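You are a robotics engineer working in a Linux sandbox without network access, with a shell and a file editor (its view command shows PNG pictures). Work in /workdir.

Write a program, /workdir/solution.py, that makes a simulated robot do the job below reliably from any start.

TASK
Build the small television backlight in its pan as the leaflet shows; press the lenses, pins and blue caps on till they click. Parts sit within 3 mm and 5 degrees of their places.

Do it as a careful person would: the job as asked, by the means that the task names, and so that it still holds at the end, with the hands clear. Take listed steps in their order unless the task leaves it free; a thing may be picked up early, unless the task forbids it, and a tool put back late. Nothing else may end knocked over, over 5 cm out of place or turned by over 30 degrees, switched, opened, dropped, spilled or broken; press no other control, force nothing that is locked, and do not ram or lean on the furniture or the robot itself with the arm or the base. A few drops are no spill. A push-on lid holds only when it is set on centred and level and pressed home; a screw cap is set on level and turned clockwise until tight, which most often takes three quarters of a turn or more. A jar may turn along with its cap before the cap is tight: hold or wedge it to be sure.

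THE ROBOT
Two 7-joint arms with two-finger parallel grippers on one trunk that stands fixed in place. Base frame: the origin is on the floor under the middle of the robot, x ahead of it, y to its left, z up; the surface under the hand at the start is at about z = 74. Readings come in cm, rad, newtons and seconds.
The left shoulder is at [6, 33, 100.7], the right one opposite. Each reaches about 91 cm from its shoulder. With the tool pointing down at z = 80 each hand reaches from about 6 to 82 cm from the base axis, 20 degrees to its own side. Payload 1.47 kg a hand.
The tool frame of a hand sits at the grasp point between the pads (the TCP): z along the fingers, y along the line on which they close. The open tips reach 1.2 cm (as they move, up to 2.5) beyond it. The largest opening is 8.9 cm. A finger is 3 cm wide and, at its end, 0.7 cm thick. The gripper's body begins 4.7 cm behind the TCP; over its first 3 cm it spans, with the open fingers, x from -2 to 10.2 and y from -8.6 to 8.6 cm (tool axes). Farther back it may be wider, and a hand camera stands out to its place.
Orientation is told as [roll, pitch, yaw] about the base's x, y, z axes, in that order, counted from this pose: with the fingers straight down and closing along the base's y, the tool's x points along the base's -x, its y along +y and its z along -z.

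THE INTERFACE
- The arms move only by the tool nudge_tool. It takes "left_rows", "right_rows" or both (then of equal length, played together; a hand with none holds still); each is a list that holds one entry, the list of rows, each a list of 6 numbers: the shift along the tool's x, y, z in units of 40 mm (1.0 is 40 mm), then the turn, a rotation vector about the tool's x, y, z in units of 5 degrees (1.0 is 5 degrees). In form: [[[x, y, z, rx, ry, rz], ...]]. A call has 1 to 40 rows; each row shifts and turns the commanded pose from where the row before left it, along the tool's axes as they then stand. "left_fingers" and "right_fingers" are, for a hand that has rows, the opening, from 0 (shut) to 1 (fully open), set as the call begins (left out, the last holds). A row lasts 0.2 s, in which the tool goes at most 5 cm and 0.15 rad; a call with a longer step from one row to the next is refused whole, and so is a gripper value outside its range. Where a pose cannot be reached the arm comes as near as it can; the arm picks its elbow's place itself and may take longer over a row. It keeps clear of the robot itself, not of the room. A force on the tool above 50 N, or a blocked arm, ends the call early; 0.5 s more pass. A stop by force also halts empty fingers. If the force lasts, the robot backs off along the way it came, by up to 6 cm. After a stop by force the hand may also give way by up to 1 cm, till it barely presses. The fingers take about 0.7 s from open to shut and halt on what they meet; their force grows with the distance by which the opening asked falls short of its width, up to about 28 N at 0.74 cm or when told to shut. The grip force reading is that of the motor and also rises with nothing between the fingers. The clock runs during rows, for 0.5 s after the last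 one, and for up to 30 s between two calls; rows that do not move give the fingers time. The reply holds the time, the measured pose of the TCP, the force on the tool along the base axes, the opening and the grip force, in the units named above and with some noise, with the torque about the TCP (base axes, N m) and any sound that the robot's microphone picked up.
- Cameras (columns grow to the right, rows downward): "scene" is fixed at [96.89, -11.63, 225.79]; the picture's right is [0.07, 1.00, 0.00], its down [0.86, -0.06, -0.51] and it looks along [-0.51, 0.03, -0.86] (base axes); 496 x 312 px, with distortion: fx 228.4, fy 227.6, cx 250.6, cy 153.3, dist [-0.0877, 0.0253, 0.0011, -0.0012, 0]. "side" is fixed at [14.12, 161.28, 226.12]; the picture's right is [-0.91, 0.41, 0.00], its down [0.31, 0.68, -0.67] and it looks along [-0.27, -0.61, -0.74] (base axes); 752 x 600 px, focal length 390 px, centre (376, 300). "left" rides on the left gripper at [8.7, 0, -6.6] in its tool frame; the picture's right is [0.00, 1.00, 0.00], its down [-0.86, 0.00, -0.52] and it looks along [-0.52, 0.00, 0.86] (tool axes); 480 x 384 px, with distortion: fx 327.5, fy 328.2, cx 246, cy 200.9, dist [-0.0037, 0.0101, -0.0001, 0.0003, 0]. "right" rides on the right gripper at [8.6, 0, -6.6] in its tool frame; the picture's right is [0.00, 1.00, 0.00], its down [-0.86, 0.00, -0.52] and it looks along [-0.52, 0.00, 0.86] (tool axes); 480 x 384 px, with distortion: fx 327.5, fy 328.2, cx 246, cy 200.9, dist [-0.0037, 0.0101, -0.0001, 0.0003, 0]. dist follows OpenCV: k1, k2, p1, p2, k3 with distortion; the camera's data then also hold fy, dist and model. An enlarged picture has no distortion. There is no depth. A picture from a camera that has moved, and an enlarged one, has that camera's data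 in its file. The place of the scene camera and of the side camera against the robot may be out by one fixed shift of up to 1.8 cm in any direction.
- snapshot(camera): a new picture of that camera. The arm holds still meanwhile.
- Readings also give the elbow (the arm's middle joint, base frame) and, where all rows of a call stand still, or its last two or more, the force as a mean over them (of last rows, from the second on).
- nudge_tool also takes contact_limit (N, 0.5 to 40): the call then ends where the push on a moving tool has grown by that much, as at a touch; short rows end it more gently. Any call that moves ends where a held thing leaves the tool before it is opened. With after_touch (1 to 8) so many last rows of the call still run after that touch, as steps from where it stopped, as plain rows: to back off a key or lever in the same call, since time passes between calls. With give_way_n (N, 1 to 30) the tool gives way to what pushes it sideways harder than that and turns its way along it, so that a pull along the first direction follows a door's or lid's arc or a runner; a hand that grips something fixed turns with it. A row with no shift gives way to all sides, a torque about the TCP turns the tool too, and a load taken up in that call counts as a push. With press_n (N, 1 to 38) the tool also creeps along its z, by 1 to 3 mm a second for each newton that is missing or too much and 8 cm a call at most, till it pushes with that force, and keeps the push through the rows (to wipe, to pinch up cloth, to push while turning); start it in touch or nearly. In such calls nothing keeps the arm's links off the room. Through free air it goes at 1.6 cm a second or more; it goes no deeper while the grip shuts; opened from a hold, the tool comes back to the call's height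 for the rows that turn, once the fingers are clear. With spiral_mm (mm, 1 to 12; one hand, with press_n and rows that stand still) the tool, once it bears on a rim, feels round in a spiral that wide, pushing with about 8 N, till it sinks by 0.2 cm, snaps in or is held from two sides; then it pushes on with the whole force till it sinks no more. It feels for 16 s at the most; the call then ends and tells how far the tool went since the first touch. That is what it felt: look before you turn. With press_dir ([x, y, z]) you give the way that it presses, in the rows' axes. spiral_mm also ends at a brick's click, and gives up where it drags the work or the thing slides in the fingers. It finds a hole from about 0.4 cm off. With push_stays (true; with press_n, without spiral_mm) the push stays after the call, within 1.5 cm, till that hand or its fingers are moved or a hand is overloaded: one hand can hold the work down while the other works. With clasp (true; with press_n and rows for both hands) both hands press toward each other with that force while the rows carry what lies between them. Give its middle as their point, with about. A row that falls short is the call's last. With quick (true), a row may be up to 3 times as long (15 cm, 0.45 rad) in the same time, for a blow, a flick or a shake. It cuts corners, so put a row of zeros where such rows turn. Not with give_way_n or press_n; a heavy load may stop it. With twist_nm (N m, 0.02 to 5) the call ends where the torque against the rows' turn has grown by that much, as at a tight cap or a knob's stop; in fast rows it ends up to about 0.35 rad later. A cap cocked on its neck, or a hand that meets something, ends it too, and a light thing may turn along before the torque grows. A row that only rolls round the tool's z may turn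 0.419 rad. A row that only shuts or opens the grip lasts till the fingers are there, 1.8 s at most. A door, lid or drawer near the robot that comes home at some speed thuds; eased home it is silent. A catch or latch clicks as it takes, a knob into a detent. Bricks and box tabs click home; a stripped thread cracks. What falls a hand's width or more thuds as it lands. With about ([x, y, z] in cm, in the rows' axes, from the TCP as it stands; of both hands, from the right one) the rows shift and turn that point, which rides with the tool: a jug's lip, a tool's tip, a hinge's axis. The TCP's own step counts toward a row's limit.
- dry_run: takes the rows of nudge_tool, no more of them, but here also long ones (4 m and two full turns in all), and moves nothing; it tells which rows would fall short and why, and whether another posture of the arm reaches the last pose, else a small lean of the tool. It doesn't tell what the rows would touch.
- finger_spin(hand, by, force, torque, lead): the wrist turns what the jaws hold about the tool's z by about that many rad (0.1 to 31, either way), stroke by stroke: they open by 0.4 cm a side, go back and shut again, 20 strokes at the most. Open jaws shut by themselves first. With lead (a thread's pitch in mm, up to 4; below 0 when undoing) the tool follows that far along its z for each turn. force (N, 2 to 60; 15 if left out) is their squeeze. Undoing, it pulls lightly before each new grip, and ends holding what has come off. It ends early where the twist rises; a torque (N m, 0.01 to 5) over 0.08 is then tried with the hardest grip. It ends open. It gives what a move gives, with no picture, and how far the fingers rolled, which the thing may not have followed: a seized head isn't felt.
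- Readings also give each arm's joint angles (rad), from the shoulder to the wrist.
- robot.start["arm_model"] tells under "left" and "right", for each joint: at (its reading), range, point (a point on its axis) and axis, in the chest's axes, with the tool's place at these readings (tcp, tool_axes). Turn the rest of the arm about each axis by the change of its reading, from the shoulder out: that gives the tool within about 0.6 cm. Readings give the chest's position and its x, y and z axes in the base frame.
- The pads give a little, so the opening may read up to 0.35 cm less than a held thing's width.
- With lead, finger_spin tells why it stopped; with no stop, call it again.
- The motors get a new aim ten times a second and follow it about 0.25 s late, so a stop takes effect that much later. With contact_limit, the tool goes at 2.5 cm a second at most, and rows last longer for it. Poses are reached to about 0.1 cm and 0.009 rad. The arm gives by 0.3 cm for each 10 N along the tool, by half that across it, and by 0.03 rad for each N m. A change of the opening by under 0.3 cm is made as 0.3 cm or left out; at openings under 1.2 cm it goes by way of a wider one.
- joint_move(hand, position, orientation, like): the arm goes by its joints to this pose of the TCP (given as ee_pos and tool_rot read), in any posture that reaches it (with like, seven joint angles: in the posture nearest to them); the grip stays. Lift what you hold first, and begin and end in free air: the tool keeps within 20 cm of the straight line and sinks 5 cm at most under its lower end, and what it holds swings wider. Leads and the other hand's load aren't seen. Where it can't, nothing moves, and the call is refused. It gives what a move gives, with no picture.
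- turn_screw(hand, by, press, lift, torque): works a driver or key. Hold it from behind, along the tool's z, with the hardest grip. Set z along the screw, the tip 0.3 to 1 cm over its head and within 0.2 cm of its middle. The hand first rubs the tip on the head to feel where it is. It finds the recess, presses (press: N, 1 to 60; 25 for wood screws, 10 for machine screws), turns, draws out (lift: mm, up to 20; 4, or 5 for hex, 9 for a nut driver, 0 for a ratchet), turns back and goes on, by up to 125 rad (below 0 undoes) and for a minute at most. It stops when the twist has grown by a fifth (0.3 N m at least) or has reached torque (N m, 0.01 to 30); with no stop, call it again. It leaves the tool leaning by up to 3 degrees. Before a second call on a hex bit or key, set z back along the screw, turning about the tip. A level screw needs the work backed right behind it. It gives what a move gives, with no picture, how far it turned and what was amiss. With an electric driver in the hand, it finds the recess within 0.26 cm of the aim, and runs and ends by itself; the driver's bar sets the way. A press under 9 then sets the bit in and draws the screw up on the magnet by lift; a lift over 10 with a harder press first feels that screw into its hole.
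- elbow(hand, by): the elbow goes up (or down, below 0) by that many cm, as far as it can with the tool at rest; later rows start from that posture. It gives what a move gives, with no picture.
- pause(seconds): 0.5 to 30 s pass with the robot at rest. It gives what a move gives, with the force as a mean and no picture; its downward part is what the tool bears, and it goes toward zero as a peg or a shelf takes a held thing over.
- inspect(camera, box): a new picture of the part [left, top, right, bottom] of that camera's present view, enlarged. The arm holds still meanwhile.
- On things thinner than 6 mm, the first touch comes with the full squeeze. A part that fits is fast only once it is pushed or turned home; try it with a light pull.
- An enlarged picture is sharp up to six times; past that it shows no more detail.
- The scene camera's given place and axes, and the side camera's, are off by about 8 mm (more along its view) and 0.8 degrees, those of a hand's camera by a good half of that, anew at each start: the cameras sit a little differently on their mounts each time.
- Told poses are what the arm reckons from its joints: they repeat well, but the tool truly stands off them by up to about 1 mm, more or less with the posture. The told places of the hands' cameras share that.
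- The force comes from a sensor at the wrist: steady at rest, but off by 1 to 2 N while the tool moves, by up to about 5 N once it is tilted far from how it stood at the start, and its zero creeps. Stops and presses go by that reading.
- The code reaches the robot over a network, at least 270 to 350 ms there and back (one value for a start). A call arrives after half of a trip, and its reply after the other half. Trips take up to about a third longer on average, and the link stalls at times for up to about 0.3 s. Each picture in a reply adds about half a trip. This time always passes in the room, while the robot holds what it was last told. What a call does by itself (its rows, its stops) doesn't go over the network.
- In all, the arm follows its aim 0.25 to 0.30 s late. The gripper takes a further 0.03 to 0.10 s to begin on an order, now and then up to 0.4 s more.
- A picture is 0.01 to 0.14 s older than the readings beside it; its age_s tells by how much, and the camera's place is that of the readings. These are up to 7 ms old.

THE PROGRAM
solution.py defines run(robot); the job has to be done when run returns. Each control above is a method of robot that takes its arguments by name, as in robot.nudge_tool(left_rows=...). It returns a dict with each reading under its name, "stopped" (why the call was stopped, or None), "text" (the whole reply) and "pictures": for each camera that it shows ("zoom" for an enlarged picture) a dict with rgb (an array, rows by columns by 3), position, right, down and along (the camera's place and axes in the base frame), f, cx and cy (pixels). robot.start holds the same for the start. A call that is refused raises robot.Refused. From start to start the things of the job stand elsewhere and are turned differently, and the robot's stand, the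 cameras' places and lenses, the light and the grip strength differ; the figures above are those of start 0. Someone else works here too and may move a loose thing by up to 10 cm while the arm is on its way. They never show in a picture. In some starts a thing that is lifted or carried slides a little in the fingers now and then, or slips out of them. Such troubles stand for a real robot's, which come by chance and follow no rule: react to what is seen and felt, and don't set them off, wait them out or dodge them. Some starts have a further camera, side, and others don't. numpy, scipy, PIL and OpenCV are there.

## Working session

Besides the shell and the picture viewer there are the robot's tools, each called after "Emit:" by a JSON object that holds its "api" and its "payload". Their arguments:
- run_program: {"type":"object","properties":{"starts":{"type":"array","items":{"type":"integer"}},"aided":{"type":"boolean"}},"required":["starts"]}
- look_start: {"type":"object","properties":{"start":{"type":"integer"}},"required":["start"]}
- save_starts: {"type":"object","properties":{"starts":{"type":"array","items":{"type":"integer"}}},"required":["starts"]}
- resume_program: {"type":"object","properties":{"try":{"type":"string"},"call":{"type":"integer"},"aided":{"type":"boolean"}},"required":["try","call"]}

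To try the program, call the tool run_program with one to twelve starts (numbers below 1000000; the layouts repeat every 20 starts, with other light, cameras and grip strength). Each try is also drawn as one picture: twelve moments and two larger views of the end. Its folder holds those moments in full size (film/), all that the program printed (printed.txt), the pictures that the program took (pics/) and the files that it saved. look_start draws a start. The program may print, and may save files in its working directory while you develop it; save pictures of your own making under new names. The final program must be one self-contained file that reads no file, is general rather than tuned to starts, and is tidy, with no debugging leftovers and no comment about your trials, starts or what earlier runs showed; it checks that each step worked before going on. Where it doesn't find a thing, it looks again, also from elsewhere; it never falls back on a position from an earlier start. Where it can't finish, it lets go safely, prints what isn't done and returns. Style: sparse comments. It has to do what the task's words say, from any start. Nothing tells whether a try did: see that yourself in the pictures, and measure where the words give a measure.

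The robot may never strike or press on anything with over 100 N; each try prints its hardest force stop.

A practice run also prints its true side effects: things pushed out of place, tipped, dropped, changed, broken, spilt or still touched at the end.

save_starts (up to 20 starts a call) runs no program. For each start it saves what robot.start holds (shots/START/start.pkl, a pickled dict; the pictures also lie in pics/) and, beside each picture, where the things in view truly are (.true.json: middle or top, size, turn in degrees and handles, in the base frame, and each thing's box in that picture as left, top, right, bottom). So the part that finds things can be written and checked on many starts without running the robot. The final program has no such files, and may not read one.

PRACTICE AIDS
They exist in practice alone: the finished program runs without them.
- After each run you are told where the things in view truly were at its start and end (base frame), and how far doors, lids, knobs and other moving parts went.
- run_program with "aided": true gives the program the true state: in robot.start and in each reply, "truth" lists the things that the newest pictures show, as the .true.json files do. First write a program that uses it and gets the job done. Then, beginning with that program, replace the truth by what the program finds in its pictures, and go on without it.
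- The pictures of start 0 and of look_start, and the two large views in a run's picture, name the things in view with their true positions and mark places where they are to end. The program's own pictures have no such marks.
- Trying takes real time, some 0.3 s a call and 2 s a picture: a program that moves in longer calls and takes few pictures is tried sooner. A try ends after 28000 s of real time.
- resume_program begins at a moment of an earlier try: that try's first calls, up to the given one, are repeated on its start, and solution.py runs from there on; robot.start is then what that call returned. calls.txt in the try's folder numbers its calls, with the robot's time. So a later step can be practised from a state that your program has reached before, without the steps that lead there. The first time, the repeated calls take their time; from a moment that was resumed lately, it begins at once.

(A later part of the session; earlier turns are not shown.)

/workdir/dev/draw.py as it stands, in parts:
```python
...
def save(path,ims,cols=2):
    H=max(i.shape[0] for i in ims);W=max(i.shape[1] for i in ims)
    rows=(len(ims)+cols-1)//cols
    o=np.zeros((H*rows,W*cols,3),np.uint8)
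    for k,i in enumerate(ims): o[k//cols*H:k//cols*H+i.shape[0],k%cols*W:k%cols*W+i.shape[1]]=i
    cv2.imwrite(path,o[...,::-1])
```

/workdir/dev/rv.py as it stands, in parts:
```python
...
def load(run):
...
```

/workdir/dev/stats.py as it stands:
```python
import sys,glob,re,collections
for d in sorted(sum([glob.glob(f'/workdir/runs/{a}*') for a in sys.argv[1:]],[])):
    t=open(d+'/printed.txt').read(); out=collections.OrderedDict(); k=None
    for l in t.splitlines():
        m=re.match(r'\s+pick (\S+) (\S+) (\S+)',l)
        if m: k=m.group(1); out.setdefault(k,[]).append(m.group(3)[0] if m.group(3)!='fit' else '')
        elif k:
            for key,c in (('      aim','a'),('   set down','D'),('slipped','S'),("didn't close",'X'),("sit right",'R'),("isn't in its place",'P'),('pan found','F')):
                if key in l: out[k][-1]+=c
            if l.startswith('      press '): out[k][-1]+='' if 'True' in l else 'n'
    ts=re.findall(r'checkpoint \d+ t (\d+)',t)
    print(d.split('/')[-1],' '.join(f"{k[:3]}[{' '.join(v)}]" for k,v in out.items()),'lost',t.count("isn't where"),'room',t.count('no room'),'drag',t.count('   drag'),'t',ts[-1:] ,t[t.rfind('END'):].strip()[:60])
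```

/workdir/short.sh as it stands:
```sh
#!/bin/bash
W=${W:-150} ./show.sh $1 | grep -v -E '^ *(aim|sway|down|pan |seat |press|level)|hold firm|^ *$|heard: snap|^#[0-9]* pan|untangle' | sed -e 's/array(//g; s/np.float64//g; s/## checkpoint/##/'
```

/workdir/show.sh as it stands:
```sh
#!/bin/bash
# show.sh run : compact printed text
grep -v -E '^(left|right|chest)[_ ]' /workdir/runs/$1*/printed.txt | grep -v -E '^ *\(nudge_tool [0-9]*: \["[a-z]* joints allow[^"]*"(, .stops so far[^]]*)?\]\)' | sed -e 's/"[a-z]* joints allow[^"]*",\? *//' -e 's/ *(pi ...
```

```bash
cd /workdir && python3 dev/stats.py runs/027* 2>/dev/null || python3 dev/stats.py 027; ./short.sh 027_start65 | cut -c1-150 | head -230
```

```text
#1 #2 #3 #4 #5 #6 #7 #8 #9 #10 [('strip', [47.4, -32.4, 73.9]), ('strip', [57.1, -34.0, 73.9]), ('strip', [70.2, 13.7, 75.1]), ('pin', [47.5, 25.6, 74
## 24 t 44 done 0
#11 #12 strip .77 2 [70.14 13.62 75.11] 13.14
 grounded -.13
 TRUE ([70.4, 13.5, 75.4], 13, -79.0)
 pick strip left fit .9 [69.7 13.5 78.2] [11. 16. .]
 short .05 False width 1.79 [-.4 -.3 1.1]
#16 seated .73 pan .93 [[.03, .07, .01], [.03, .07, .01], [.03, .07, -.26], [.03, .07, -.27]]
## 49 t 115 done 1
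#17 #18 strip .93 2 [ 57.1 -34.17 73.9 ] 1.47
 grounded .0
 pick strip right fit 3.2 [ 56.8 -36.3 76.8] [81. 29. .]
 short .17 True width 1.76 [ . -.2 4.1]
 (nudge_tool 64: ['stopped in row 13 (right hand): the held thing left the tool; the commanded pose is now the measured one'])
strip: it slipped out of the fingers
#20 #21 #22 search strip [([ 73.2, -16.4, 74.7]), (.77))]
## 70 t 150 done 1
#23 #24 strip .8 2 [ 73.25 -16.51 74.73] 3.58
 grounded .0
 pick strip right fit 2.6 [ 73.3 -16.6 77.3] [102. 29. .]
 short -.01 True width 1.79 [-1.3 -.4 4.9]
 circled .18 [.3 .6 .8]
#28 seated .78 pan .88 [[-.04, .03, .02], [-.04, .03, .02], [-.01, .03, -.33], [-.01, .04, -.33]]
## 94 t 200 done 2
#29 #30 strip .91 2 [ 47.44 -32.46 73.92] 7.06
 grounded .0
strip: there is no room for the fingers
## 99 t 207 done 2
 drag strip right [ 47.37 -33.01 76.99] [-99.24 20. . ] [ 46.23 -30.27 74.15] 0
#31 #32 strip .61 0 [ 46.62 -30.49 73.85] .18
 TRUE ([46.6, -31.1, 74.2], 0, 179.0)
strip: it isn't where it was seen
#33 #34 #35 search strip [([ 46.5, -31.1, 74. ]), (.9))]
## 117 t 249 done 2
#36 #37 strip .9 2 [ 46.58 -31.11 74.07] 6.16
 grounded .0
#38 strip .74 2 [ 46.6 -31.11 74.08] 8.38
 grounded .0
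 pick strip left fit 2.6 [ 46.6 -29. 76.8] [-91. 29. .]
 short .16 True width 1.76 [ .5 -1.1 2.9]
#42 seated .73 pan .94 [[.03, -.01, -.24], [.03, -.01, -.23], [.05, -.02, .03], [.05, -.01, .03]]
## 147 t 313 done 3
#43 #44 round .87 0 .87 [58.57 16.49 75.84] [58.57 16.49 75.83]
 pick lens right fit 2.4 [59. 16.9 78.4] [42. 15. .]
 short .05 False width 1.76 [ .6 -.5 .3]
 DEV DROP at [68.24 -6.12 80.31]
lens: it slipped out of the fingers
#46 #47 #48 search lens [([68.1, -6.3, 74.3]), .64)]
## 170 t 357 done 3
#49 #50 round .87 0 .87 [58.55 24.44 75.76] [58.55 24.44 75.75]
 pick lens right fit 3.2 [58.7 24.6 78.5] [52. 25. .]
 short .02 False width 1.71 [ .5 -.6 .3]
## 192 t 423 done 4
#54 #55 round .87 0 .87 [58.6 20.48 75.84] [58.59 20.48 75.82]
 pick lens right fit 2.8 [59. 20.9 78.4] [42. 15. .]
 short .00 False width 1.76 [ .3 -1. .3]
 (nudge_tool 205: ['stopped in row 14 (right hand): the held thing left the tool; the commanded pose is now the measured one'])
lens: it slipped out of the fingers
#57 #58 #59 search lens [([63.9, 1.6, 73.8]), (.74))]
## 213 t 465 done 4
#60 #61 round .87 0 .87 [53.56 24.46 75.74] [53.56 24.46 75.74]
 pick lens right fit 2.6 [53.9 24.9 78.3] [52. 15. .]
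 short .02 False width 1.76 [ .4 -1.1 .5]
 DEV DROP at [62.11 6.64 80.43]
lens: it slipped out of the fingers
#63 #64 #65 search lens [([62.6, 6.5, 73.9]), (.8))]
## 235 t 511 done 4
#66 #67 round .88 0 .88 [53.56 16.48 75.79] [53.56 16.48 75.78]
 pick lens right fit 2.4 [54. 16.9 78.4] [42. 15. .]
 short -.01 False width 1.76 [ .3 -1.1 .6]
 (nudge_tool 249: ['stopped in row 10 (right hand): the held thing left the tool; the commanded pose is now the measured one'])
lens: it slipped out of the fingers
#69 #70 #71 search lens [([54.5, 7. , 74.6]), (.65))]
## 258 t 566 done 4
#72 #73 round .87 0 .87 [53.55 20.45 75.75] [53.55 20.45 75.75]
 pick lens right fit 2.4 [53.9 20.9 78.3] [52. 15. .]
 short .05 False width 1.76 [ .1 -.9 1.1]
## 281 t 625 done 5
#77 #78 round .79 1 .78 [54.6 6.98 75.11] [54.6 6.98 75.11]
 pick lens right fit 2.4 [55.2 7.1 77.7] [12. 15. .]
 short .03 False width 1.76 [ . -1. 1.3]
## 303 t 661 done 6
#82 #83 round .59 85 .54 [68.23 -5.39 74.84] [68.32 -5.45 75.54]
 TRUE ([68.1, -6.8, 75.3], 77, -97.0)
lens: there is no room for the fingers
## 307 t 666 done 6
#84 #85 round .86 0 .85 [62.74 6.37 74.37] [62.74 6.37 74.37]
 pick lens right fit 3.5 [62.9 6.5 77.1] [32. 25. .]
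 short .01 False width 1.76 [ .4 -1.1 2. ]
## 332 t 721 done 7
#89 #90 round .85 0 .85 [64.01 1.53 74.42] [64. 1.53 74.41]
 pick lens right fit 3.6 [64.5 1.2 77. ] [-38. 15. .]
 short -.01 False width 1.71 [-.2 -1.2 1.2]
## 354 t 761 done 8
#94 #95 round .68 103 .45 [68.3 -5.37 75.4 ] [68.32 -5.4 75.6 ]
 TRUE ([68.1, -6.8, 75.3], 77, -97.0)
#96 round .57 103 .43 [68.3 -5.36 75.44] [68.32 -5.41 75.59]
 TRUE ([68.1, -6.8, 75.3], 77, -97.0)
 pick lens right shift 19.8 [67.9 -5.3 77.6] [-8. 39. .]
 short 1.41 True width 1.71 [-.4 -1.3 2.7]
lens: the fingers didn't close on it
## 365 t 793 done 8
#97 #98 round .82 45 .12 [66.84 -5.55 75.95] [66.76 -5.51 75.59]
 TRUE ([69.8, -5.2, 75.3], 0, -116.0)
lens: there is no room for the fingers
## 369 t 803 done 8
#99 #100 round .97 96 .39 [66.17 -4.97 75.15] [66.33 -4.77 77.58]
 TRUE ([67.2, -7.0, 75.3], 90, -7.0)
lens: there is no room for the fingers
## 374 t 820 done 8
#101 #102 round .81 98 .0 [65.81 -4.22 77.53] [65.94 -4.24 77.58]
 TRUE ([67.2, -7.0, 75.3], 90, -7.0)
#103 round .69 54 .01 [67.28 -4.65 78.48] [67.32 -4.7 75.59]
 TRUE ([67.2, -7.0, 75.3], 90, -7.0)
#104 round .62 93 .58 [68.19 -5.43 75.49] [68.18 -5.38 75.58]
 TRUE ([67.2, -7.0, 75.3], 90, -7.0)
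#105 round .56 125 .52 [68.19 -4.96 75.27] [68.34 -4.96 75.55]
 TRUE ([69.8, -5.2, 75.3], 0, -116.0)
 pick lens right turn 11.8 [68.7 -5.1 77.4] [-11. 15. .]
 short .09 False width 1.76 [ .1 -.9 1.1]
 set down [ 62.17 -53.37 77.04] [-15. 46. -.] 94.18
## 398 t 898 done 8
#107 #108 round .61 49 .16 [ 61.99 -53.66 74.08] [ 62.03 -53.79 74.86]
 TRUE ([64.0, -53.7, 74.6], 0, -109.0)
lens: there is no room for the fingers
## 406 t 913 done 8
#109 #110 round .55 90 .35 [ 61.98 -53.65 74.01] [ 61.91 -53.68 74.85]
 TRUE ([64.0, -53.7, 74.6], 0, -109.0)
lens: it isn't where it was seen
#111 #112 #113 search lens [([ 63.9, -53.6, 74. ]), .61)]
## 416 t 953 done 8
#114 #115 round .68 0 .67 [ 63.9 -53.7 74.56] [ 63.89 -53.7 74.54]
 pick lens right fit 3.8 [ 64.1 -53.7 77.2] [ 2. 25. -.]
 short .01 False width 1.76 [ . -.9 1.3]
#119 #120 pan found .89 [1.3 9.02 .08] 95.75
 circled .87
 circled .29
 circled .17
 tamp False [-.04 -.05 .41]
lens: it doesn't click
## 472 t 1069 done 8
#126 #127 round .62 1 .54 [75.6 -2.67 75.54] [75.55 -2.68 75.4 ]
 pick lens right fit 3.5 [75.8 -2.6 78.2] [16. 25. .]
 short -.08 False width 1.76 [ .4 -1. 1.3]
 (nudge_tool 488: ['stopped in row 1 (right hand): the held thing left the tool; the commanded pose is now the measured one'])
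lens: it slipped out of the fingers
#131 #132 #133 search lens [([67.6, -.3, 74.3]), .59)]
## 500 t 1117 done 8
#134 #135 round .82 180 .81 [67.65 -.39 74.91] [67.64 -.39 74.89]
 pick lens right shift 18.5 [68.2 -.3 77.5] [ 6. 15. -.]
 short .53 True width .00 [ .6 -.7 3.7]
lens: the fingers didn't close on it
## 513 t 1169 done 8
#136 #137 round .74 180 .74 [67.75 -.44 74.88] [67.73 -.44 74.86]
 pick lens right shift 15.8 [68.6 -.4 77.3] [ 6. 7. -.]
 short .69 True width .00 [ .6 -.8 1.1]
lens: the fingers didn't close on it
dev abort
 END {'lens': 1, 'reflector': 1, 'pin': 2, 'diffuser': 1, 'frame': 1, 'cap': 4}
```

```bash
cd /workdir && cat dev/rv.py | head -40; ls runs/027_start65 | head -30; cd dev && python3 rv.py 027_start65 4 0.55 82-83 94-105 119-120
```

```text
# helpers to replay a run's pictures: V=load('015'); V[k] is the View of picture k
import sys,glob,pickle,json,gzip; sys.path.insert(0,'/workdir/dev')
from shapefit import *
def load(run):
    d=glob.glob(f'/workdir/runs/{run}*')[0]
    fs=[f for f in sorted(glob.glob(d+'/pics/*.png'),key=lambda f:int(f.split('/')[-1].split('_')[0])) if '/000_' not in f]
    class L(dict):
        def __missing__(s,k):
            _,side,pose,tool,f,c,dist,width=[c for c in cams if c[0]==k][0][:8]
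            last=[c for c in cams if c[1]==side][-1]; P=Pose(*tool)@Pose(*last[3]).inv()@Pose(*last[2]); pose=(P.p,P.R); R=pose[1]
            v=View(dict(rgb=cv2.imread(fs[k-1-skip])[...,::-1],f=f[0],fy=f[1],cx=c[0]+.5,cy=c[1]+.5,dist=dist,position=pose[0],right=R[:,0],down=R[:,1],along=R[:,2]))
            v.tool=Pose(*tool); v.width=width; v.side=side
            for low,high in hand_boxes(width)[:8]: v.cover(v.tool(box_points(low-.02,high+.02,9.0)))
            s[k]=v; return v
    cams=pickle.load(open(d+'/cams.pkl','rb')); skip=cams[-1][0]-len(fs)
    o=L(); o.dir=d; o.n=cams[-1][0]; return o
def sheet(run,ks,cols=3,scale=1.0,out='/workdir/out/m.png'):
    V=load(run); ims=[]
    for k in ks:
        im=cv2.resize(V[k].rgb,None,fx=scale,fy=scale,interpolation=cv2.INTER_AREA if scale<1 else cv2.INTER_CUBIC); cv2.putText(im,str(k),(4,16),0,.55,(255,0,0),2); ims.append(im)
    save(out,ims,cols)
if __name__=='__main__':
    a=sys.argv; ks=[]
    for t in a[4:]: ks+=list(range(int(t.split('-')[0]),int(t.split('-')[-1])+1))
    sheet(a[1],ks,int(a[2]),float(a[3]))
calls.txt
cams.pkl
film
film.png
measured.pkl
pics
printed.txt
solution.py
state_117.pkl
state_147.pkl
state_170.pkl
state_192.pkl
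state_213.pkl
state_235.pkl
state_24.pkl
state_258.pkl
state_281.pkl
state_303.pkl
state_307.pkl
state_332.pkl
state_354.pkl
state_365.pkl
state_369.pkl
state_374.pkl
state_398.pkl
state_406.pkl
state_416.pkl
state_472.pkl
state_49.pkl
state_500.pkl
```

View /workdir/out/m.png

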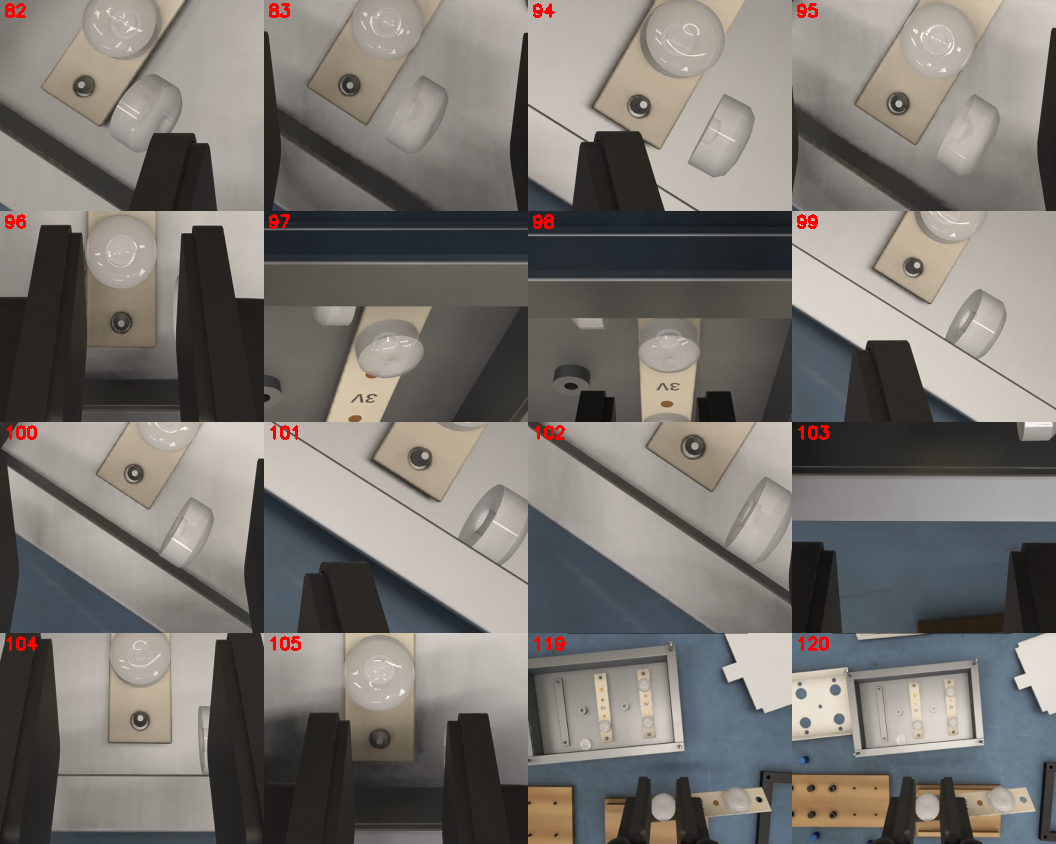

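```bash
cd /workdir && cat > tailx.sh <<'EOF'
#!/bin/bash
# tailx.sh RUN N : the last N lines of the compact log
./short.sh $1 | cut -c1-140 | grep -v -E 'grounded|^ circled' | tail -n $2
EOF
chmod +x tailx.sh; for s in 71 73; do echo "=== $s"; ./tailx.sh 027_start$s 75; done
```

```text
=== 71
#47 #48 round .85 0 .85 [48.47 20.33 75.67] [48.47 20.33 75.68]
 pick lens left fit 3.9 [49. 20. 78.3] [-30. 15. .]
 short -.02 False width 1.77 [.3 .1 .5]
 DEV DROP at [64.91 -2.92 78.54]
lens: it slipped out of the fingers
#50 #51 #52 search lens [([65. , -2.9, 74.3]), .68)]
## 205 t 407 done 6
#53 #54 round .85 0 .85 [48.43 24.15 75.82] [48.43 24.15 75.82]
 TRUE ([48.5, 24.4, 75.8], 0, -90.0)
 pick lens left fit 3.9 [48.9 23.9 78.4] [-30. 15. .]
 short -.01 False width 1.77 [.5 . .6]
## 227 t 475 done 7
#58 #59 round .93 0 .93 [53.48 24.29 75.78] [53.48 24.29 75.78]
 pick lens right fit 3.3 [53.9 24.7 78.4] [50. 15. -.]
 short -.04 False width 1.77 [.9 .2 . ]
## 251 t 522 done 8
#63 #64 round .23 2 .22 [64.91 -3.02 74.83] [64.87 -3.23 74.71]
 TRUE ([65.0, -2.8, 74.8], 0, -65.0)
lens: it isn't where it was seen
#65 #66 #67 search lens [([64.9, -2.9, 74.3]), .58)]
## 265 t 557 done 8
#68 #69 round .44 135 .0 [64.18 -2.79 75.47] [64.16 -2.94 74.72]
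 TRUE ([65.0, -2.8, 74.8], 0, -65.0)
lens: it isn't where it was seen
#70 #71 #72 search lens [([ 58.8, -20.4, 77.6]), (.47))]
 TRUE? ([63.1, -17.9, 75.3], 0, -89.0) ([65.0, -2.8, 74.8], 0, -65.0)
## 279 t 625 done 8
#73 #74 round .55 87 .28 [ 60.08 -20.47 77.58] [ 60.24 -20.47 75.19]
 TRUE ([63.1, -17.9, 75.3], 0, -89.0)
lens: it isn't where it was seen
#75 #76 #77 search lens [([ 70.6, -21.9, 77.5]), (.53))]
 TRUE? ([63.1, -17.9, 75.3], 0, -89.0) ([63.1, -17.9, 75.3], 0, -89.0)
## 289 t 683 done 8
#78 #79 round .58 92 .17 [ 71.04 -21.37 77.49] [ 70.97 -21.23 75.19]
 TRUE ([63.1, -17.9, 75.3], 0, -89.0)
 pick lens right shift 19.3 [ 69.7 -21.4 79.4] [-1. 7. .]
 short .06 True width .00 [1. . .6]
lens: the fingers didn't close on it
## 301 t 743 done 8
#80 #81 round .56 133 .28 [ 70.57 -21.82 77.41] [ 70.51 -21.69 77.57]
 TRUE ([63.1, -17.9, 75.3], 0, -89.0)
lens: it isn't where it was seen
#82 #83 #84 search lens [([59.9, -8.1, 77.5]), (.5))]
 TRUE? ([63.2, -5.2, 75.3], 0, -110.0) ([63.1, -17.9, 75.3], 0, -89.0)
## 311 t 771 done 8
#85 #86 round .5 52 .19 [58.23 -8.06 77.83] [58.34 -7.96 74.9 ]
 TRUE ([63.2, -5.2, 75.3], 0, -110.0)
lens: it isn't where it was seen
#87 #88 #89 search lens [([45.9, -6.1, 76.3]), (.52))]
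 TRUE? ([63.2, -5.2, 75.3], 0, -110.0) ([63.2, -5.2, 75.3], 0, -110.0)
## 326 t 849 done 8
#90 #91 round .46 53 .19 [44.79 -6.08 76.31] [44.55 -6.12 76.54]
 TRUE ([63.2, -5.2, 75.3], 0, -110.0)
lens: it isn't where it was seen
#92 #93 #94 search lens [([60.6, -1.5, 77.5]), (.52))]
 TRUE? ([63.2, -5.2, 75.3], 0, -110.0) ([63.2, -5.2, 75.3], 0, -110.0)
## 338 t 920 done 8
#95 #96 round .62 57 .28 [60.27 -1.84 78.07] [60.13 -1.92 77.61]
 TRUE ([63.2, -5.2, 75.3], 0, -110.0)
 pick lens left shift 19.4 [61.2 -1.9 80. ] [-1. 7. .]
 short -.03 False width .00 [.5 .2 .2]
lens: the fingers didn't close on it
## 352 t 971 done 8
#97 #98 round .5 57 .46 [59.47 -2.26 77.54] [59.57 -2.26 77.55]
 TRUE ([63.2, -5.2, 75.3], 0, -110.0)
lens: it isn't where it was seen
#99 #100 #101 search lens [([46. , -9.5, 76.3]), (.55))]
 TRUE? ([63.2, -11.6, 75.3], 0, -109.0) ([63.2, -5.2, 75.3], 0, -110.0)
## 364 t 1002 done 8
#102 #103 round .45 53 .19 [ 44.75 -10.01 76.36] [44.58 -9.95 76.52]
 TRUE ([63.2, -11.6, 75.3], 0, -109.0)
lens: it isn't where it was seen
#104 #105 #106 search lens [([65.2, -2.8, 75.2]), (.54))]
dev abort
 END {'lens': 1, 'reflector': 1, 'pin': 2, 'diffuser': 1, 'frame': 1, 'cap': 4}
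=== 73
 pick lens right fit 3.6 [58.6 15.5 78.6] [38. 25. .]
 short .02 False width 1.71 [. .3 .2]
## 219 t 429 done 7
#61 #62 round .88 0 .88 [58.47 19.35 75.8 ] [58.47 19.35 75.8 ]
 pick lens right fit 3.1 [58.9 19.8 78.4] [48. 15. .]
 short -.03 False width 1.77 [-.1 .3 .1]
## 241 t 467 done 8
#66 #67 round .63 170 .54 [ 74.17 -16.22 74.83] [ 74.16 -16.27 74.76]
 TRUE ([74.3, -16.0, 74.9], 170, -2.0)
#68 round .5 170 .46 [ 74.16 -16.21 74.88] [ 74.16 -16.26 74.81]
 TRUE ([74.3, -16.0, 74.9], 170, -2.0)
lens: it isn't where it was seen
#69 #70 #71 search lens [([ 74. , -16.1, 74.3]), .67)]
## 254 t 498 done 8
#72 #73 round .64 170 .54 [ 74.16 -16.22 74.8 ] [ 74.15 -16.26 74.75]
 TRUE ([74.3, -16.0, 74.9], 170, -2.0)
#74 round .5 170 .47 [ 74.16 -16.21 74.84] [ 74.15 -16.26 74.78]
 TRUE ([74.3, -16.0, 74.9], 170, -2.0)
lens: it isn't where it was seen
#75 #76 #77 search lens [([ 74. , -16.1, 74.3]), .67)]
## 267 t 564 done 8
#78 #79 round .63 169 .53 [ 74.15 -16.17 74.95] [ 74.15 -16.22 74.87]
#80 round .51 169 .46 [ 74.15 -16.16 74.97] [ 74.16 -16.23 74.84]
 TRUE ([74.3, -16.0, 74.9], 170, -2.0)
lens: it isn't where it was seen
#81 #82 #83 search lens [([ 74. , -16.1, 74.3]), .67)]
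## 280 t 626 done 8
#84 #85 round .64 170 .54 [ 74.16 -16.2 74.88] [ 74.16 -16.23 74.82]
#86 round .51 170 .47 [ 74.16 -16.19 74.9 ] [ 74.16 -16.24 74.8 ]
 TRUE ([74.3, -16.0, 74.9], 170, -2.0)
lens: it isn't where it was seen
#87 #88 #89 search lens [([ 73.9, -16.1, 74.3]), .67)]
## 293 t 688 done 8
#90 #91 round .62 170 .54 [ 74.17 -16.24 74.77] [ 74.16 -16.29 74.72]
 TRUE ([74.3, -16.0, 74.9], 170, -2.0)
#92 round .5 170 .47 [ 74.16 -16.23 74.82] [ 74.16 -16.28 74.74]
 TRUE ([74.3, -16.0, 74.9], 170, -2.0)
lens: it isn't where it was seen
#93 #94 #95 search lens [([ 74. , -16.1, 74.3]), .67)]
## 306 t 752 done 8
#96 #97 round .62 170 .54 [ 74.16 -16.23 74.78] [ 74.16 -16.28 74.73]
 TRUE ([74.3, -16.0, 74.9], 170, -2.0)
#98 round .49 170 .47 [ 74.16 -16.22 74.84] [ 74.16 -16.28 74.75]
 TRUE ([74.3, -16.0, 74.9], 170, -2.0)
lens: it isn't where it was seen
#99 #100 #101 search lens [([ 73.9, -16. , 74.3]), .67)]
## 319 t 826 done 8
#102 #103 round .63 170 .54 [ 74.18 -16.21 74.81] [ 74.17 -16.26 74.75]
 TRUE ([74.3, -16.0, 74.9], 170, -2.0)
#104 round .5 170 .47 [ 74.17 -16.2 74.86] [ 74.17 -16.24 74.79]
 TRUE ([74.3, -16.0, 74.9], 170, -2.0)
lens: it isn't where it was seen
#105 #106 #107 search lens [([ 73.9, -16.1, 74.3]), .66)]
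## 332 t 892 done 8
#108 #109 round .63 170 .55 [ 74.16 -16.2 74.82] [ 74.15 -16.25 74.76]
 TRUE ([74.3, -16.0, 74.9], 170, -2.0)
#110 round .5 170 .47 [ 74.15 -16.19 74.86] [ 74.15 -16.24 74.79]
 TRUE ([74.3, -16.0, 74.9], 170, -2.0)
lens: it isn't where it was seen
#111 #112 #113 search lens [([ 74. , -16.1, 74.3]), .66)]
## 346 t 957 done 8
#114 #115 round .63 171 .55 [ 74.17 -16.22 74.75] [ 74.16 -16.27 74.69]
 TRUE ([74.3, -16.0, 74.9], 170, -2.0)
#116 round .5 39 .44 [ 74.17 -16.36 75.02] [ 74.17 -16.3 74.78]
 TRUE ([74.3, -16.0, 74.9], 170, -2.0)
lens: it isn't where it was seen
#117 #118 #119 search lens [([ 74. , -16.1, 74.3]), .66)]
## 359 t 1020 done 8
#120 #121 round .63 170 .55 [ 74.17 -16.18 74.86] [ 74.16 -16.23 74.79]
#122 round .5 119 .42 [ 74.2 -16.18 75.31] [ 74.25 -16.18 75.18]
 TRUE ([74.3, -16.0, 74.9], 170, -2.0)
lens: it isn't where it was seen
#123 #124 #125 search lens [([ 73.9, -16. , 74.3]), .66)]
dev abort
 END {'lens': 1, 'reflector': 1, 'pin': 2, 'diffuser': 1, 'frame': 1, 'cap': 4}
```

```bash
cd /workdir/dev && cat > mx.py <<'EOF'
# mx.py cols scale RUN:k,k-k RUN:... -> out/m.png
from rv import *
a=sys.argv; ims=[]
for t in a[3:]:
    run,ks=t.split(':'); V=load(run)
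    for r in ks.split(','):
        for k in range(int(r.split('-')[0]),int(r.split('-')[-1])+1):
            s=float(a[2]); im=cv2.resize(V[k].rgb,None,fx=s,fy=s,interpolation=cv2.INTER_AREA if s<1 else cv2.INTER_CUBIC); cv2.putText(im,run[-2:]+':'+str(k),(4,16),0,.5,(255,0,0),2); ims.append(im)
save('/workdir/out/m.png',ims,int(a[1]))
EOF
python3 mx.py 4 0.6 027_start71:51,63,64,66,68,69 027_start73:66,67,68,70,78,80; cat ../src/22_edges.py
```

```text
# An edge sample is a row: point, tangent, side (1 where brighter on the left, seen from above;
# -1 where darker; 0 where either) and the way it has to face to be seen.
def line(a, b, side=1, facing=(0, 0, 0), step=0.3):
    a, b = np.array(a, float), np.array(b, float)
    n = max(2, int(round(norm(b - a) / step)))
    points = a + (b - a) * ((np.arange(n) + 0.5) / n)[:, None]
    return np.hstack([points, np.tile(np.r_[unit(b - a), side, facing], (n, 1))])


def loop(corners, z, side=1, step=0.3):
    pairs = zip(corners, list(corners[1:]) + [corners[0]])
    return np.vstack([line((*a, z), (*b, z), side, step=step) for a, b in pairs])


def oblong(a, b, x=0.0, y=0.0):
    return [(x - a, y - b), (x + a, y - b), (x + a, y + b), (x - a, y + b)]


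def ring(x, y, z, r, side=1, n=16):
    a = np.arange(n) * 2 * np.pi / n
    c, s, o = np.cos(a), np.sin(a), np.zeros(n)
    return np.c_[x + r * c, y + r * s, o + z, -s, c, o, o + side, o, o, o]


class Shape:
    def __init__(self, *parts):
        self.rows = np.vstack(parts)

    def edges(self, eye):
        return self.rows[np.sum((eye - self.rows[:, :3]) * self.rows[:, 7:], axis=1) >= 0]


class Trace:
    """The contrast across each edge sample of a shape as seen in one view."""

    def __init__(self, view, rel, shape, reach):
        rows = shape.edges(rel.inv().p)
        q = rel(rows[:, :3])
        uv = view.pixels(q)
        keep = view.holds(uv, 2) & (q[:, 2] > 2)
        self.view, self.total = view, len(rows)
        self.rows, self.uv, q = rows[keep], uv[keep], q[keep]
        self.count = len(self.rows)
        if not self.count:
            return
        along = unit(view.pixels(q + 0.01 * self.rows[:, 3:6] @ rel.R.T) - self.uv)
        self.normal = np.c_[along[:, 1], -along[:, 0]]
        self.scale = view.f[0] / np.median(q[:, 2])
        self.step = max(0.5, reach * self.scale / 16)
        half = int(max(reach * self.scale, 2.0) / self.step) + 2
        self.offsets = np.arange(-half + 1, half) * self.step
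        blur = max(0.7, 0.8 * self.step, view.f[0] / 1300)
        across = np.arange(-half, half + 1)[None, :, None] * self.step * self.normal[:, None]
        profile = sum(view.sample(self.uv[:, None] + across + k * blur * along[:, None], blur)
                      for k in (-1.5, 0, 1.5)) / 3
        slope = (profile[:, 2:] - profile[:, :-2]) * (1.25 * np.hypot(blur, 0.7) / self.step)
        side = self.rows[:, 6:7]
        self.contrast = np.where(side == 0, np.sqrt(np.mean(slope ** 2, axis=2)),
                                 np.maximum(side * (slope @ vec(0.5, 0.35, 0.15)), 0))
        g = np.pad(self.contrast, ((0, 0), (1, 1)), constant_values=1e3)
        before, here, after = g[:, :-2], g[:, 1:-1], g[:, 2:]
        peak = (here > before) & (here >= after)
        bend = np.where(peak, before - 2 * here + after, -1.0)
        self.at = self.offsets + peak * self.step * 0.5 * (before - after) / bend
        self.strength = peak * here ** 2 / (here ** 2 + 12.0 ** 2) * (here / (here.max(1, keepdims=True) + 1e-6)) ** 0.3

    def shift(self, rel):
        return np.sum((self.view.pixels(rel(self.rows[:, :3])) - self.uv) * self.normal, axis=1)

    def nearest(self, shift, width):
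        miss = self.at - shift[:, None]
        pull = self.strength * np.exp(-0.5 * (miss / width) ** 2)
        k = np.arange(self.count), pull.argmax(1)
        return miss[k], pull[k]

    def votes(self, shifts, width):
        near = np.exp(-0.5 * ((self.offsets[:, None] - self.offsets) / width) ** 2)
        field = (self.strength[:, :, None] * near).max(1)
        k = np.round((shifts - self.offsets[0]) / self.step).astype(int)
        inside = (k >= 0) & (k < len(self.offsets))
        return np.sum(inside * field[np.arange(self.count)[:, None], np.clip(k, 0, len(self.offsets) - 1)], axis=0)


def align(scene, spread, reaches, tries=0):
    """Finds the x that lays the shapes of scene(x), a list of (view, shape-to-camera pose, shape), on their edges."""
    spread = np.array(spread, float)
    free = np.flatnonzero(spread)
    x, cover = np.zeros(len(spread)), np.diag(spread[free] ** 2)
    rng = np.random.default_rng(0)
    for level, reach in enumerate(reaches):
        traces = [Trace(view, rel, shape, reach) for view, rel, shape in scene(x)]
        used = [k for k, t in enumerate(traces) if t.count]
        if not used:
            return x, traces, spread
        nudged = [scene(x + 1e-3 * spread[j] * np.eye(len(x))[j]) for j in free]
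        slopes = {k: np.stack([traces[k].shift(s[k][1]) for s in nudged], 1) / (1e-3 * spread[free]) for k in used}
        step, widths = np.zeros(len(free)), (0.5, 0.35, 0.25, 0.25)
        prior = 1 / spread[free] ** 2
        if tries and level < max(1, len(reaches) - 1):
            moves = np.vstack([slopes[k] / (0.6 * reach * traces[k].scale) for k in used])
            scatter = np.linalg.cholesky(np.linalg.inv(moves.T @ moves * len(free) / len(moves) + np.diag(prior)))
            best = step[:, None]
            for shrink in (1.0, 0.5, 0.25):
                trials = np.hstack([best, np.repeat(best, tries // best.shape[1], 1)])
                trials[:, best.shape[1]:] += shrink * scatter @ rng.normal(size=trials[:, best.shape[1]:].shape)
                votes = sum(traces[k].votes(slopes[k] @ trials, max(1.0, (0.07 + 0.1 * shrink) * reach * traces[k].scale))
                            for k in used)
                best = trials[:, np.argsort(-votes * np.exp(-0.01 * prior @ (x[free, None] + trials) ** 2))[:6]]
            step, widths = best[:, 0], (0.2, 0.15, 0.12)
        for width in widths:
            info = np.diag(prior)
            pull = -info @ (x[free] + step)
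            for k in used:
                t, slope = traces[k], slopes[k]
                miss, weight = t.nearest(slope @ step, max(0.8, width * reach * t.scale))
                weight = weight / max(0.7, 0.02 * t.scale, 0.1 * reach * t.scale) ** 2
                info += slope.T @ (slope * weight[:, None])
                pull += slope.T @ (weight * miss)
            cover = np.linalg.inv(info)
            step = step + cover @ pull
        x[free] += step
    error = np.zeros(len(x))
    error[free] = np.sqrt(np.diag(cover))
    return x, [Trace(view, rel, shape, 0.12) for view, rel, shape in scene(x)], error


def support(traces):
    """The share of the edge samples in view that lie on an edge, and the share that is in view."""
    hits = sum(t.nearest(np.zeros(t.count), max(0.9, 0.035 * t.scale))[1].sum() for t in traces if t.count)
    count = sum(t.count for t in traces)
    return hits / max(count, 1), max([t.count / max(t.total, 1) for t in traces], default=0.0)


def fit(views, shape, pose, spread, reaches=(0.5, 0.2, 0.1), tries=600, axes=Pose()):
    """The pose, told in these axes, near the given one that suits the views; spread is its leeway in cm and degrees."""
    spread = np.r_[spread[:3], np.radians(spread[3:])]
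    eyes = [v.pose.inv() @ axes for v in views]
    x, traces, error = align(lambda x: [(v, e @ pose.stepped(x), shape) for v, e in zip(views, eyes)],
                             spread, reaches, tries)
    found = pose.stepped(x)
    found.score, found.seen = support(traces)
    found.error = np.r_[error[:3], np.degrees(error[3:])]
    return found


class Revolved:
    """A round part; its profile lists (radius, height) from the bottom up. Of a plain one only the outline counts."""

    def __init__(self, profile, plain):
        self.r, self.z = np.array(profile, float).T
        self.steps = np.arange(-2.19 if plain else 0.03, 2.2, 0.06)
        self.rows = np.vstack([ring(0, 0, z, r, 0, max(10, int(56 * r))) for r, z in profile])

    def inside(self, points):
        z = points[..., 2]
        limit = np.interp(z, self.z + 1e-4 * np.arange(len(self.z)), self.r) - 0.012
        return (np.hypot(points[..., 0], points[..., 1]) < limit) & (z > self.z[0] + 0.01) & (z < self.z[-1] - 0.01)

    def edges(self, eye):
        rows = [self.rows]
        for r0, r1, z0, z1 in zip(self.r, self.r[1:], self.z, self.z[1:]):
            if z1 - z0 < 0.14:
                continue
            c = (r0 + (r1 - r0) / (z1 - z0) * (eye[2] - z0)) / (np.hypot(eye[0], eye[1]) + 1e-6)
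            for a in np.arctan2(eye[1], eye[0]) + np.arccos(c) * vec(-1, 1) if abs(c) < 1 else ():
                out = vec(np.cos(a), np.sin(a), 0)
                rows.append(line(r0 * out + z0 * UP, r1 * out + z1 * UP, 0, step=0.1))
        rows = np.vstack(rows)
        ahead = rows[:, None, :3] + unit(eye - rows[:, :3])[:, None] * self.steps[:, None]
        return rows[~self.inside(ahead).any(1)]


class Clear(Revolved):
    """A round part that shows rings (radius, height, side) through itself: some from above, others from below."""

    def __init__(self, profile, above, below):
        super().__init__(profile, True)
        self.above, self.below = [np.vstack([ring(0, 0, z, r, side, 32) for r, z, side in rings]) for rings in (above, below)]

    def edges(self, eye):
        rise = unit(eye)[2]
        return np.vstack([super().edges(eye)] + [rings for rings, way in ((self.above, 1), (self.below, -1)) if way * rise > 0.4])
```

View /workdir/out/m.png

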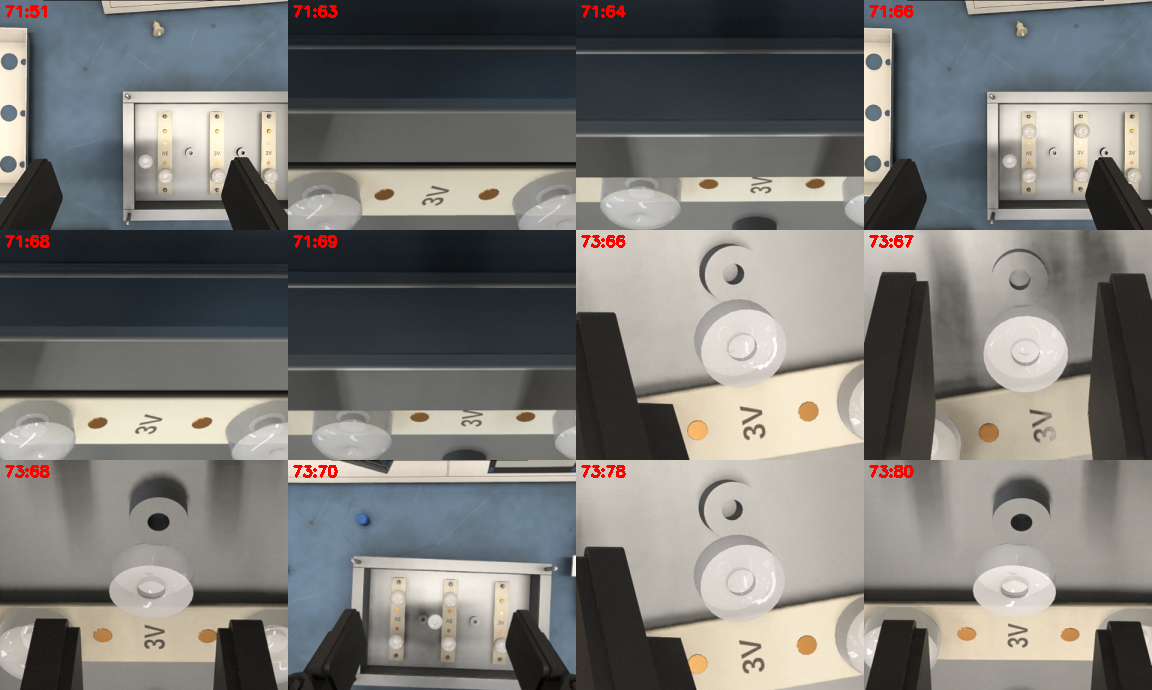

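```bash
cd /workdir && for s in 63 82; do echo "=== $s"; ./short.sh 027_start$s | cut -c1-120 | grep -v -E 'grounded|^ circled|^##|TRUE\?' | awk '/lens/{f=1} f' | head -120 | grep -v -E '^ short|round \.(8|9)[0-9]* [01] ' | head -75; done
```

```text
=== 63
 pick lens left fit 2.4 [54.3 29.4 78.4] [ . 15. .]
 pick lens left fit 2.9 [59.3 21.3 78.4] [-9. 15. -.]
 pick lens left fit 3.4 [58.8 29.5 78.5] [30. 25. .]
 DEV DROP at [68.18 9.94 78.4 ]
lens: it slipped out of the fingers
#88 #89 #90 search lens [([67.1, 9.3, 74.1]), .6)]
 pick lens right fit 2.5 [54. 21.9 78.6] [50. 15. -.]
 pick lens left fit 3.4 [58.8 25.3 78.5] [-40. 25. -.]
 DEV DROP at [64.42 15.26 78.32]
lens: it slipped out of the fingers
#99 #100 #101 search lens [([75.4, -.5, 75.4]), (.71))]
#102 #103 round .55 89 .5 [75.52 -1.12 75.85] [75.63 -1.16 75.62]
 TRUE ([69.0, -1.6, 75.3], 0, -125.0)
lens: it isn't where it was seen
#104 #105 #106 search lens [([ 88.7, -11.1, 75. ]), (.67))]
 TRUE ([53.6, 25.5, 75.8], 0, -90.0)
 pick lens right fit 3.3 [53.8 25.6 78.7] [50. 25. .]
#112 #113 round .57 74 .36 [ 89.01 -10.49 75.63] [ 89.09 -10.64 74.86]
 TRUE ([74.4, -1.6, 75.3], 0, -84.0)
 pick lens right shift 39.1 [ 87.9 -11.1 77.5] [-2. 54. 14.]
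lens: the fingers didn't close on it
#114 #115 round .63 1 .63 [67.13 9.53 74.68] [67.13 9.53 74.66]
 pick lens right fit 3.3 [67.2 9.7 77.4] [60. 25. .]
#119 #120 round .54 98 .4 [ 89.48 -10.99 74.98] [ 89.4 -10.94 74.87]
 TRUE ([74.5, -8.0, 75.3], 0, -133.0)
lens: it isn't where it was seen
#121 #122 #123 search lens [([ 89.1, -11.7, 74.7]), (.72))]
#124 #125 round .66 85 .47 [ 89.7 -11.62 75.27] [ 89.69 -11.54 74.87]
 TRUE ([74.5, -8.0, 75.3], 0, -133.0)
lens: there is no room for the fingers
 drag lens right [ 88.99 -11.8 78.95] [14.33 46. . ] [ 85.84 -12.68 75.27] 0
#126 #127 round .06 97 .05 [ 86.62 -12.77 74.86] [ 86.68 -12.74 74.88]
 TRUE ([74.5, -8.0, 75.3], 0, -133.0)
lens: it isn't where it was seen
#128 #129 #130 search lens [([72.6, -1.2, 75.7]), (.5))]
#131 #132 round .53 79 .38 [72.56 -1.06 75.59] [72.69 -1.12 75.61]
 TRUE ([74.4, -1.6, 75.3], 0, -84.0)
lens: it isn't where it was seen
#133 #134 #135 search lens [([76.4, -7.9, 75.5]), (.56))]
#136 #137 round .51 84 .31 [76.58 -8.08 74.74] [76.44 -8.12 75.58]
 TRUE ([74.5, -8.0, 75.3], 0, -133.0)
lens: it isn't where it was seen
#138 #139 #140 search lens [([ 65.1, -16.9, 77.7]), (.5))]
#142 round .52 90 .34 [ 66.18 -16.33 77.61] [ 66.18 -16.28 75.18]
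 TRUE ([69.2, -14.4, 75.3], 0, -106.0)
lens: it isn't where it was seen
#143 #144 #145 search lens [([ 76.7, -18.2, 77.5]), (.52))]
#146 #147 round .54 87 .47 [ 77.2 -17.6 77.77] [ 77.18 -17.6 77.62]
 TRUE ([69.2, -14.4, 75.3], 0, -106.0)
lens: it isn't where it was seen
#148 #149 #150 search lens [([64.9, -.1, 77.7]), (.51))]
#151 #152 round .42 96 .35 [66.18 -.18 77.49] [66.29 -.21 75.2 ]
 TRUE ([69.0, -1.6, 75.3], 0, -126.0)
lens: it isn't where it was seen
#153 #154 #155 search lens [([ 66.6, -18.1, 77. ]), (.54))]
#156 #157 round .55 84 .36 [ 66.15 -18.38 76.8 ] [ 66.28 -18.34 77.58]
 TRUE ([69.2, -14.4, 75.3], 0, -106.0)
lens: it isn't where it was seen
#158 #159 #160 search lens [([52.5, -7.3, 76.7]), (.52))]
#161 #162 round .35 51 .06 [52.06 -8.27 76.39] [52.33 -8.29 76.72]
 TRUE ([69.1, -8.0, 75.3], 0, -118.0)
lens: it isn't where it was seen
#163 #164 #165 search lens [([70.5, -8.9, 75.8]), (.53))]
dev abort
 END {'lens': 1, 'reflector': 1, 'pin': 2, 'diffuser': 1, 'frame': 1, 'cap': 4}
=== 82
 pick lens left fit 2.4 [59.3 21.5 78.5] [-11. 15. .]
 pick lens left fit 2.4 [59.3 29.6 78.4] [-. 15. .]
 DEV DROP at [65.17 4.59 80.29]
lens: it slipped out of the fingers
#41 #42 #43 search lens [([64.4, 3.6, 74.3]), .56)]
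 pick lens left fit 2.4 [59.3 25.5 78.4] [-10. 15. -.]
 tamp True [ . -.01 .09]
 pick lens right fit 2.4 [54. 21.9 78.3] [49. 15. .]
 pick lens left fit 3.3 [53.8 29.5 78.5] [-41. 25. .]
 pick lens right fit 3.2 [53.7 25.7 78.5] [49. 25. .]
#67 #68 round .96 87 .26 [64.21 3.41 75.53] [64.09 3.34 77.58]
 TRUE ([66.4, 2.6, 74.8], 180, -129.0)
lens: there is no room for the fingers
#69 #70 round .96 88 .9 [64.3 3.92 77.6 ] [64.27 3.92 77.58]
 TRUE ([66.4, 2.6, 74.8], 180, -129.0)
#71 round .74 88 .66 [64.19 4.14 77.6 ] [64.18 4.15 77.58]
 TRUE ([66.4, 2.6, 74.8], 180, -129.0)
 pick lens left shift 19.4 [64.2 3.1 79.4] [-92. -. .]
lens: the fingers didn't close on it
#72 #73 round .57 93 .37 [63.6 4.88 77.38] [63.64 4.93 77.56]
 TRUE ([66.4, 2.6, 74.8], 180, -129.0)
#74 round .44 106 .37 [63.83 5.38 77.44] [63.82 5.24 77.51]
 TRUE ([66.4, 2.6, 74.8], 180, -129.0)
lens: it isn't where it was seen
#75 #76 #77 search lens [([66.6, 2.7, 74.3]), .57)]
#78 #79 round .75 180 .74 [66.56 2.66 74.83] [66.56 2.66 74.81]
lens: there is no room for the fingers
 drag lens left [66.71 2.41 78.03] [-26.59 20. . ] [70.56 2.6 74.81] 0
#80 #81 round .44 77 .21 [70.86 1.83 75.35] [70.78 2.01 75.18]
 TRUE ([73.1, .6, 75.3], 0, -110.0)
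lens: it isn't where it was seen
#82 #83 #84 search lens [([66.4, 2.9, 74.3]), .61)]
#85 #86 round .73 180 .73 [66.41 2.88 74.91] [66.41 2.88 74.87]
lens: there is no room for the fingers
 drag lens left [66.57 2.64 78.09] [-26.47 20. . ] [70.41 2.82 74.87] 0
#87 #88 round .47 81 .27 [70.34 1.86 75.06] [70.36 1.96 75.17]
 TRUE ([68.0, .7, 75.3], 0, -119.0)
lens: it isn't where it was seen
#89 #90 #91 search lens [([66.6, 2.8, 74.3]), .61)]
#92 #93 round .63 179 .57 [66.68 2.82 75. ] [66.67 2.82 74.8 ]
 TRUE ([66.5, 2.8, 74.8], 180, -125.0)
lens: there is no room for the fingers
 drag lens left [66.84 2.58 78.24] [-26.42 20. . ] [70.68 2.76 75. ] 0
#94 #95 round .52 78 .24 [70.91 1.77 75.25] [70.9 1.93 75.17]
 TRUE ([68.5, .7, 75.3], 0, -121.0)
lens: it isn't where it was seen
#96 #97 #98 search lens [([66.9, 2.9, 74.3]), .61)]
#99 #100 round .65 179 .63 [66.99 2.93 74.88] [66.99 2.93 74.84]
lens: there is no room for the fingers
dev abort
 END {'lens': 1, 'reflector': 1, 'pin': 2, 'diffuser': 1, 'frame': 1, 'cap': 4}
```

```bash
cd /workdir/dev && python3 mx.py 4 0.6 027_start63:99-101,102,112,124 027_start82:42,67,68,78,79,83
```

```text
(no output)
```

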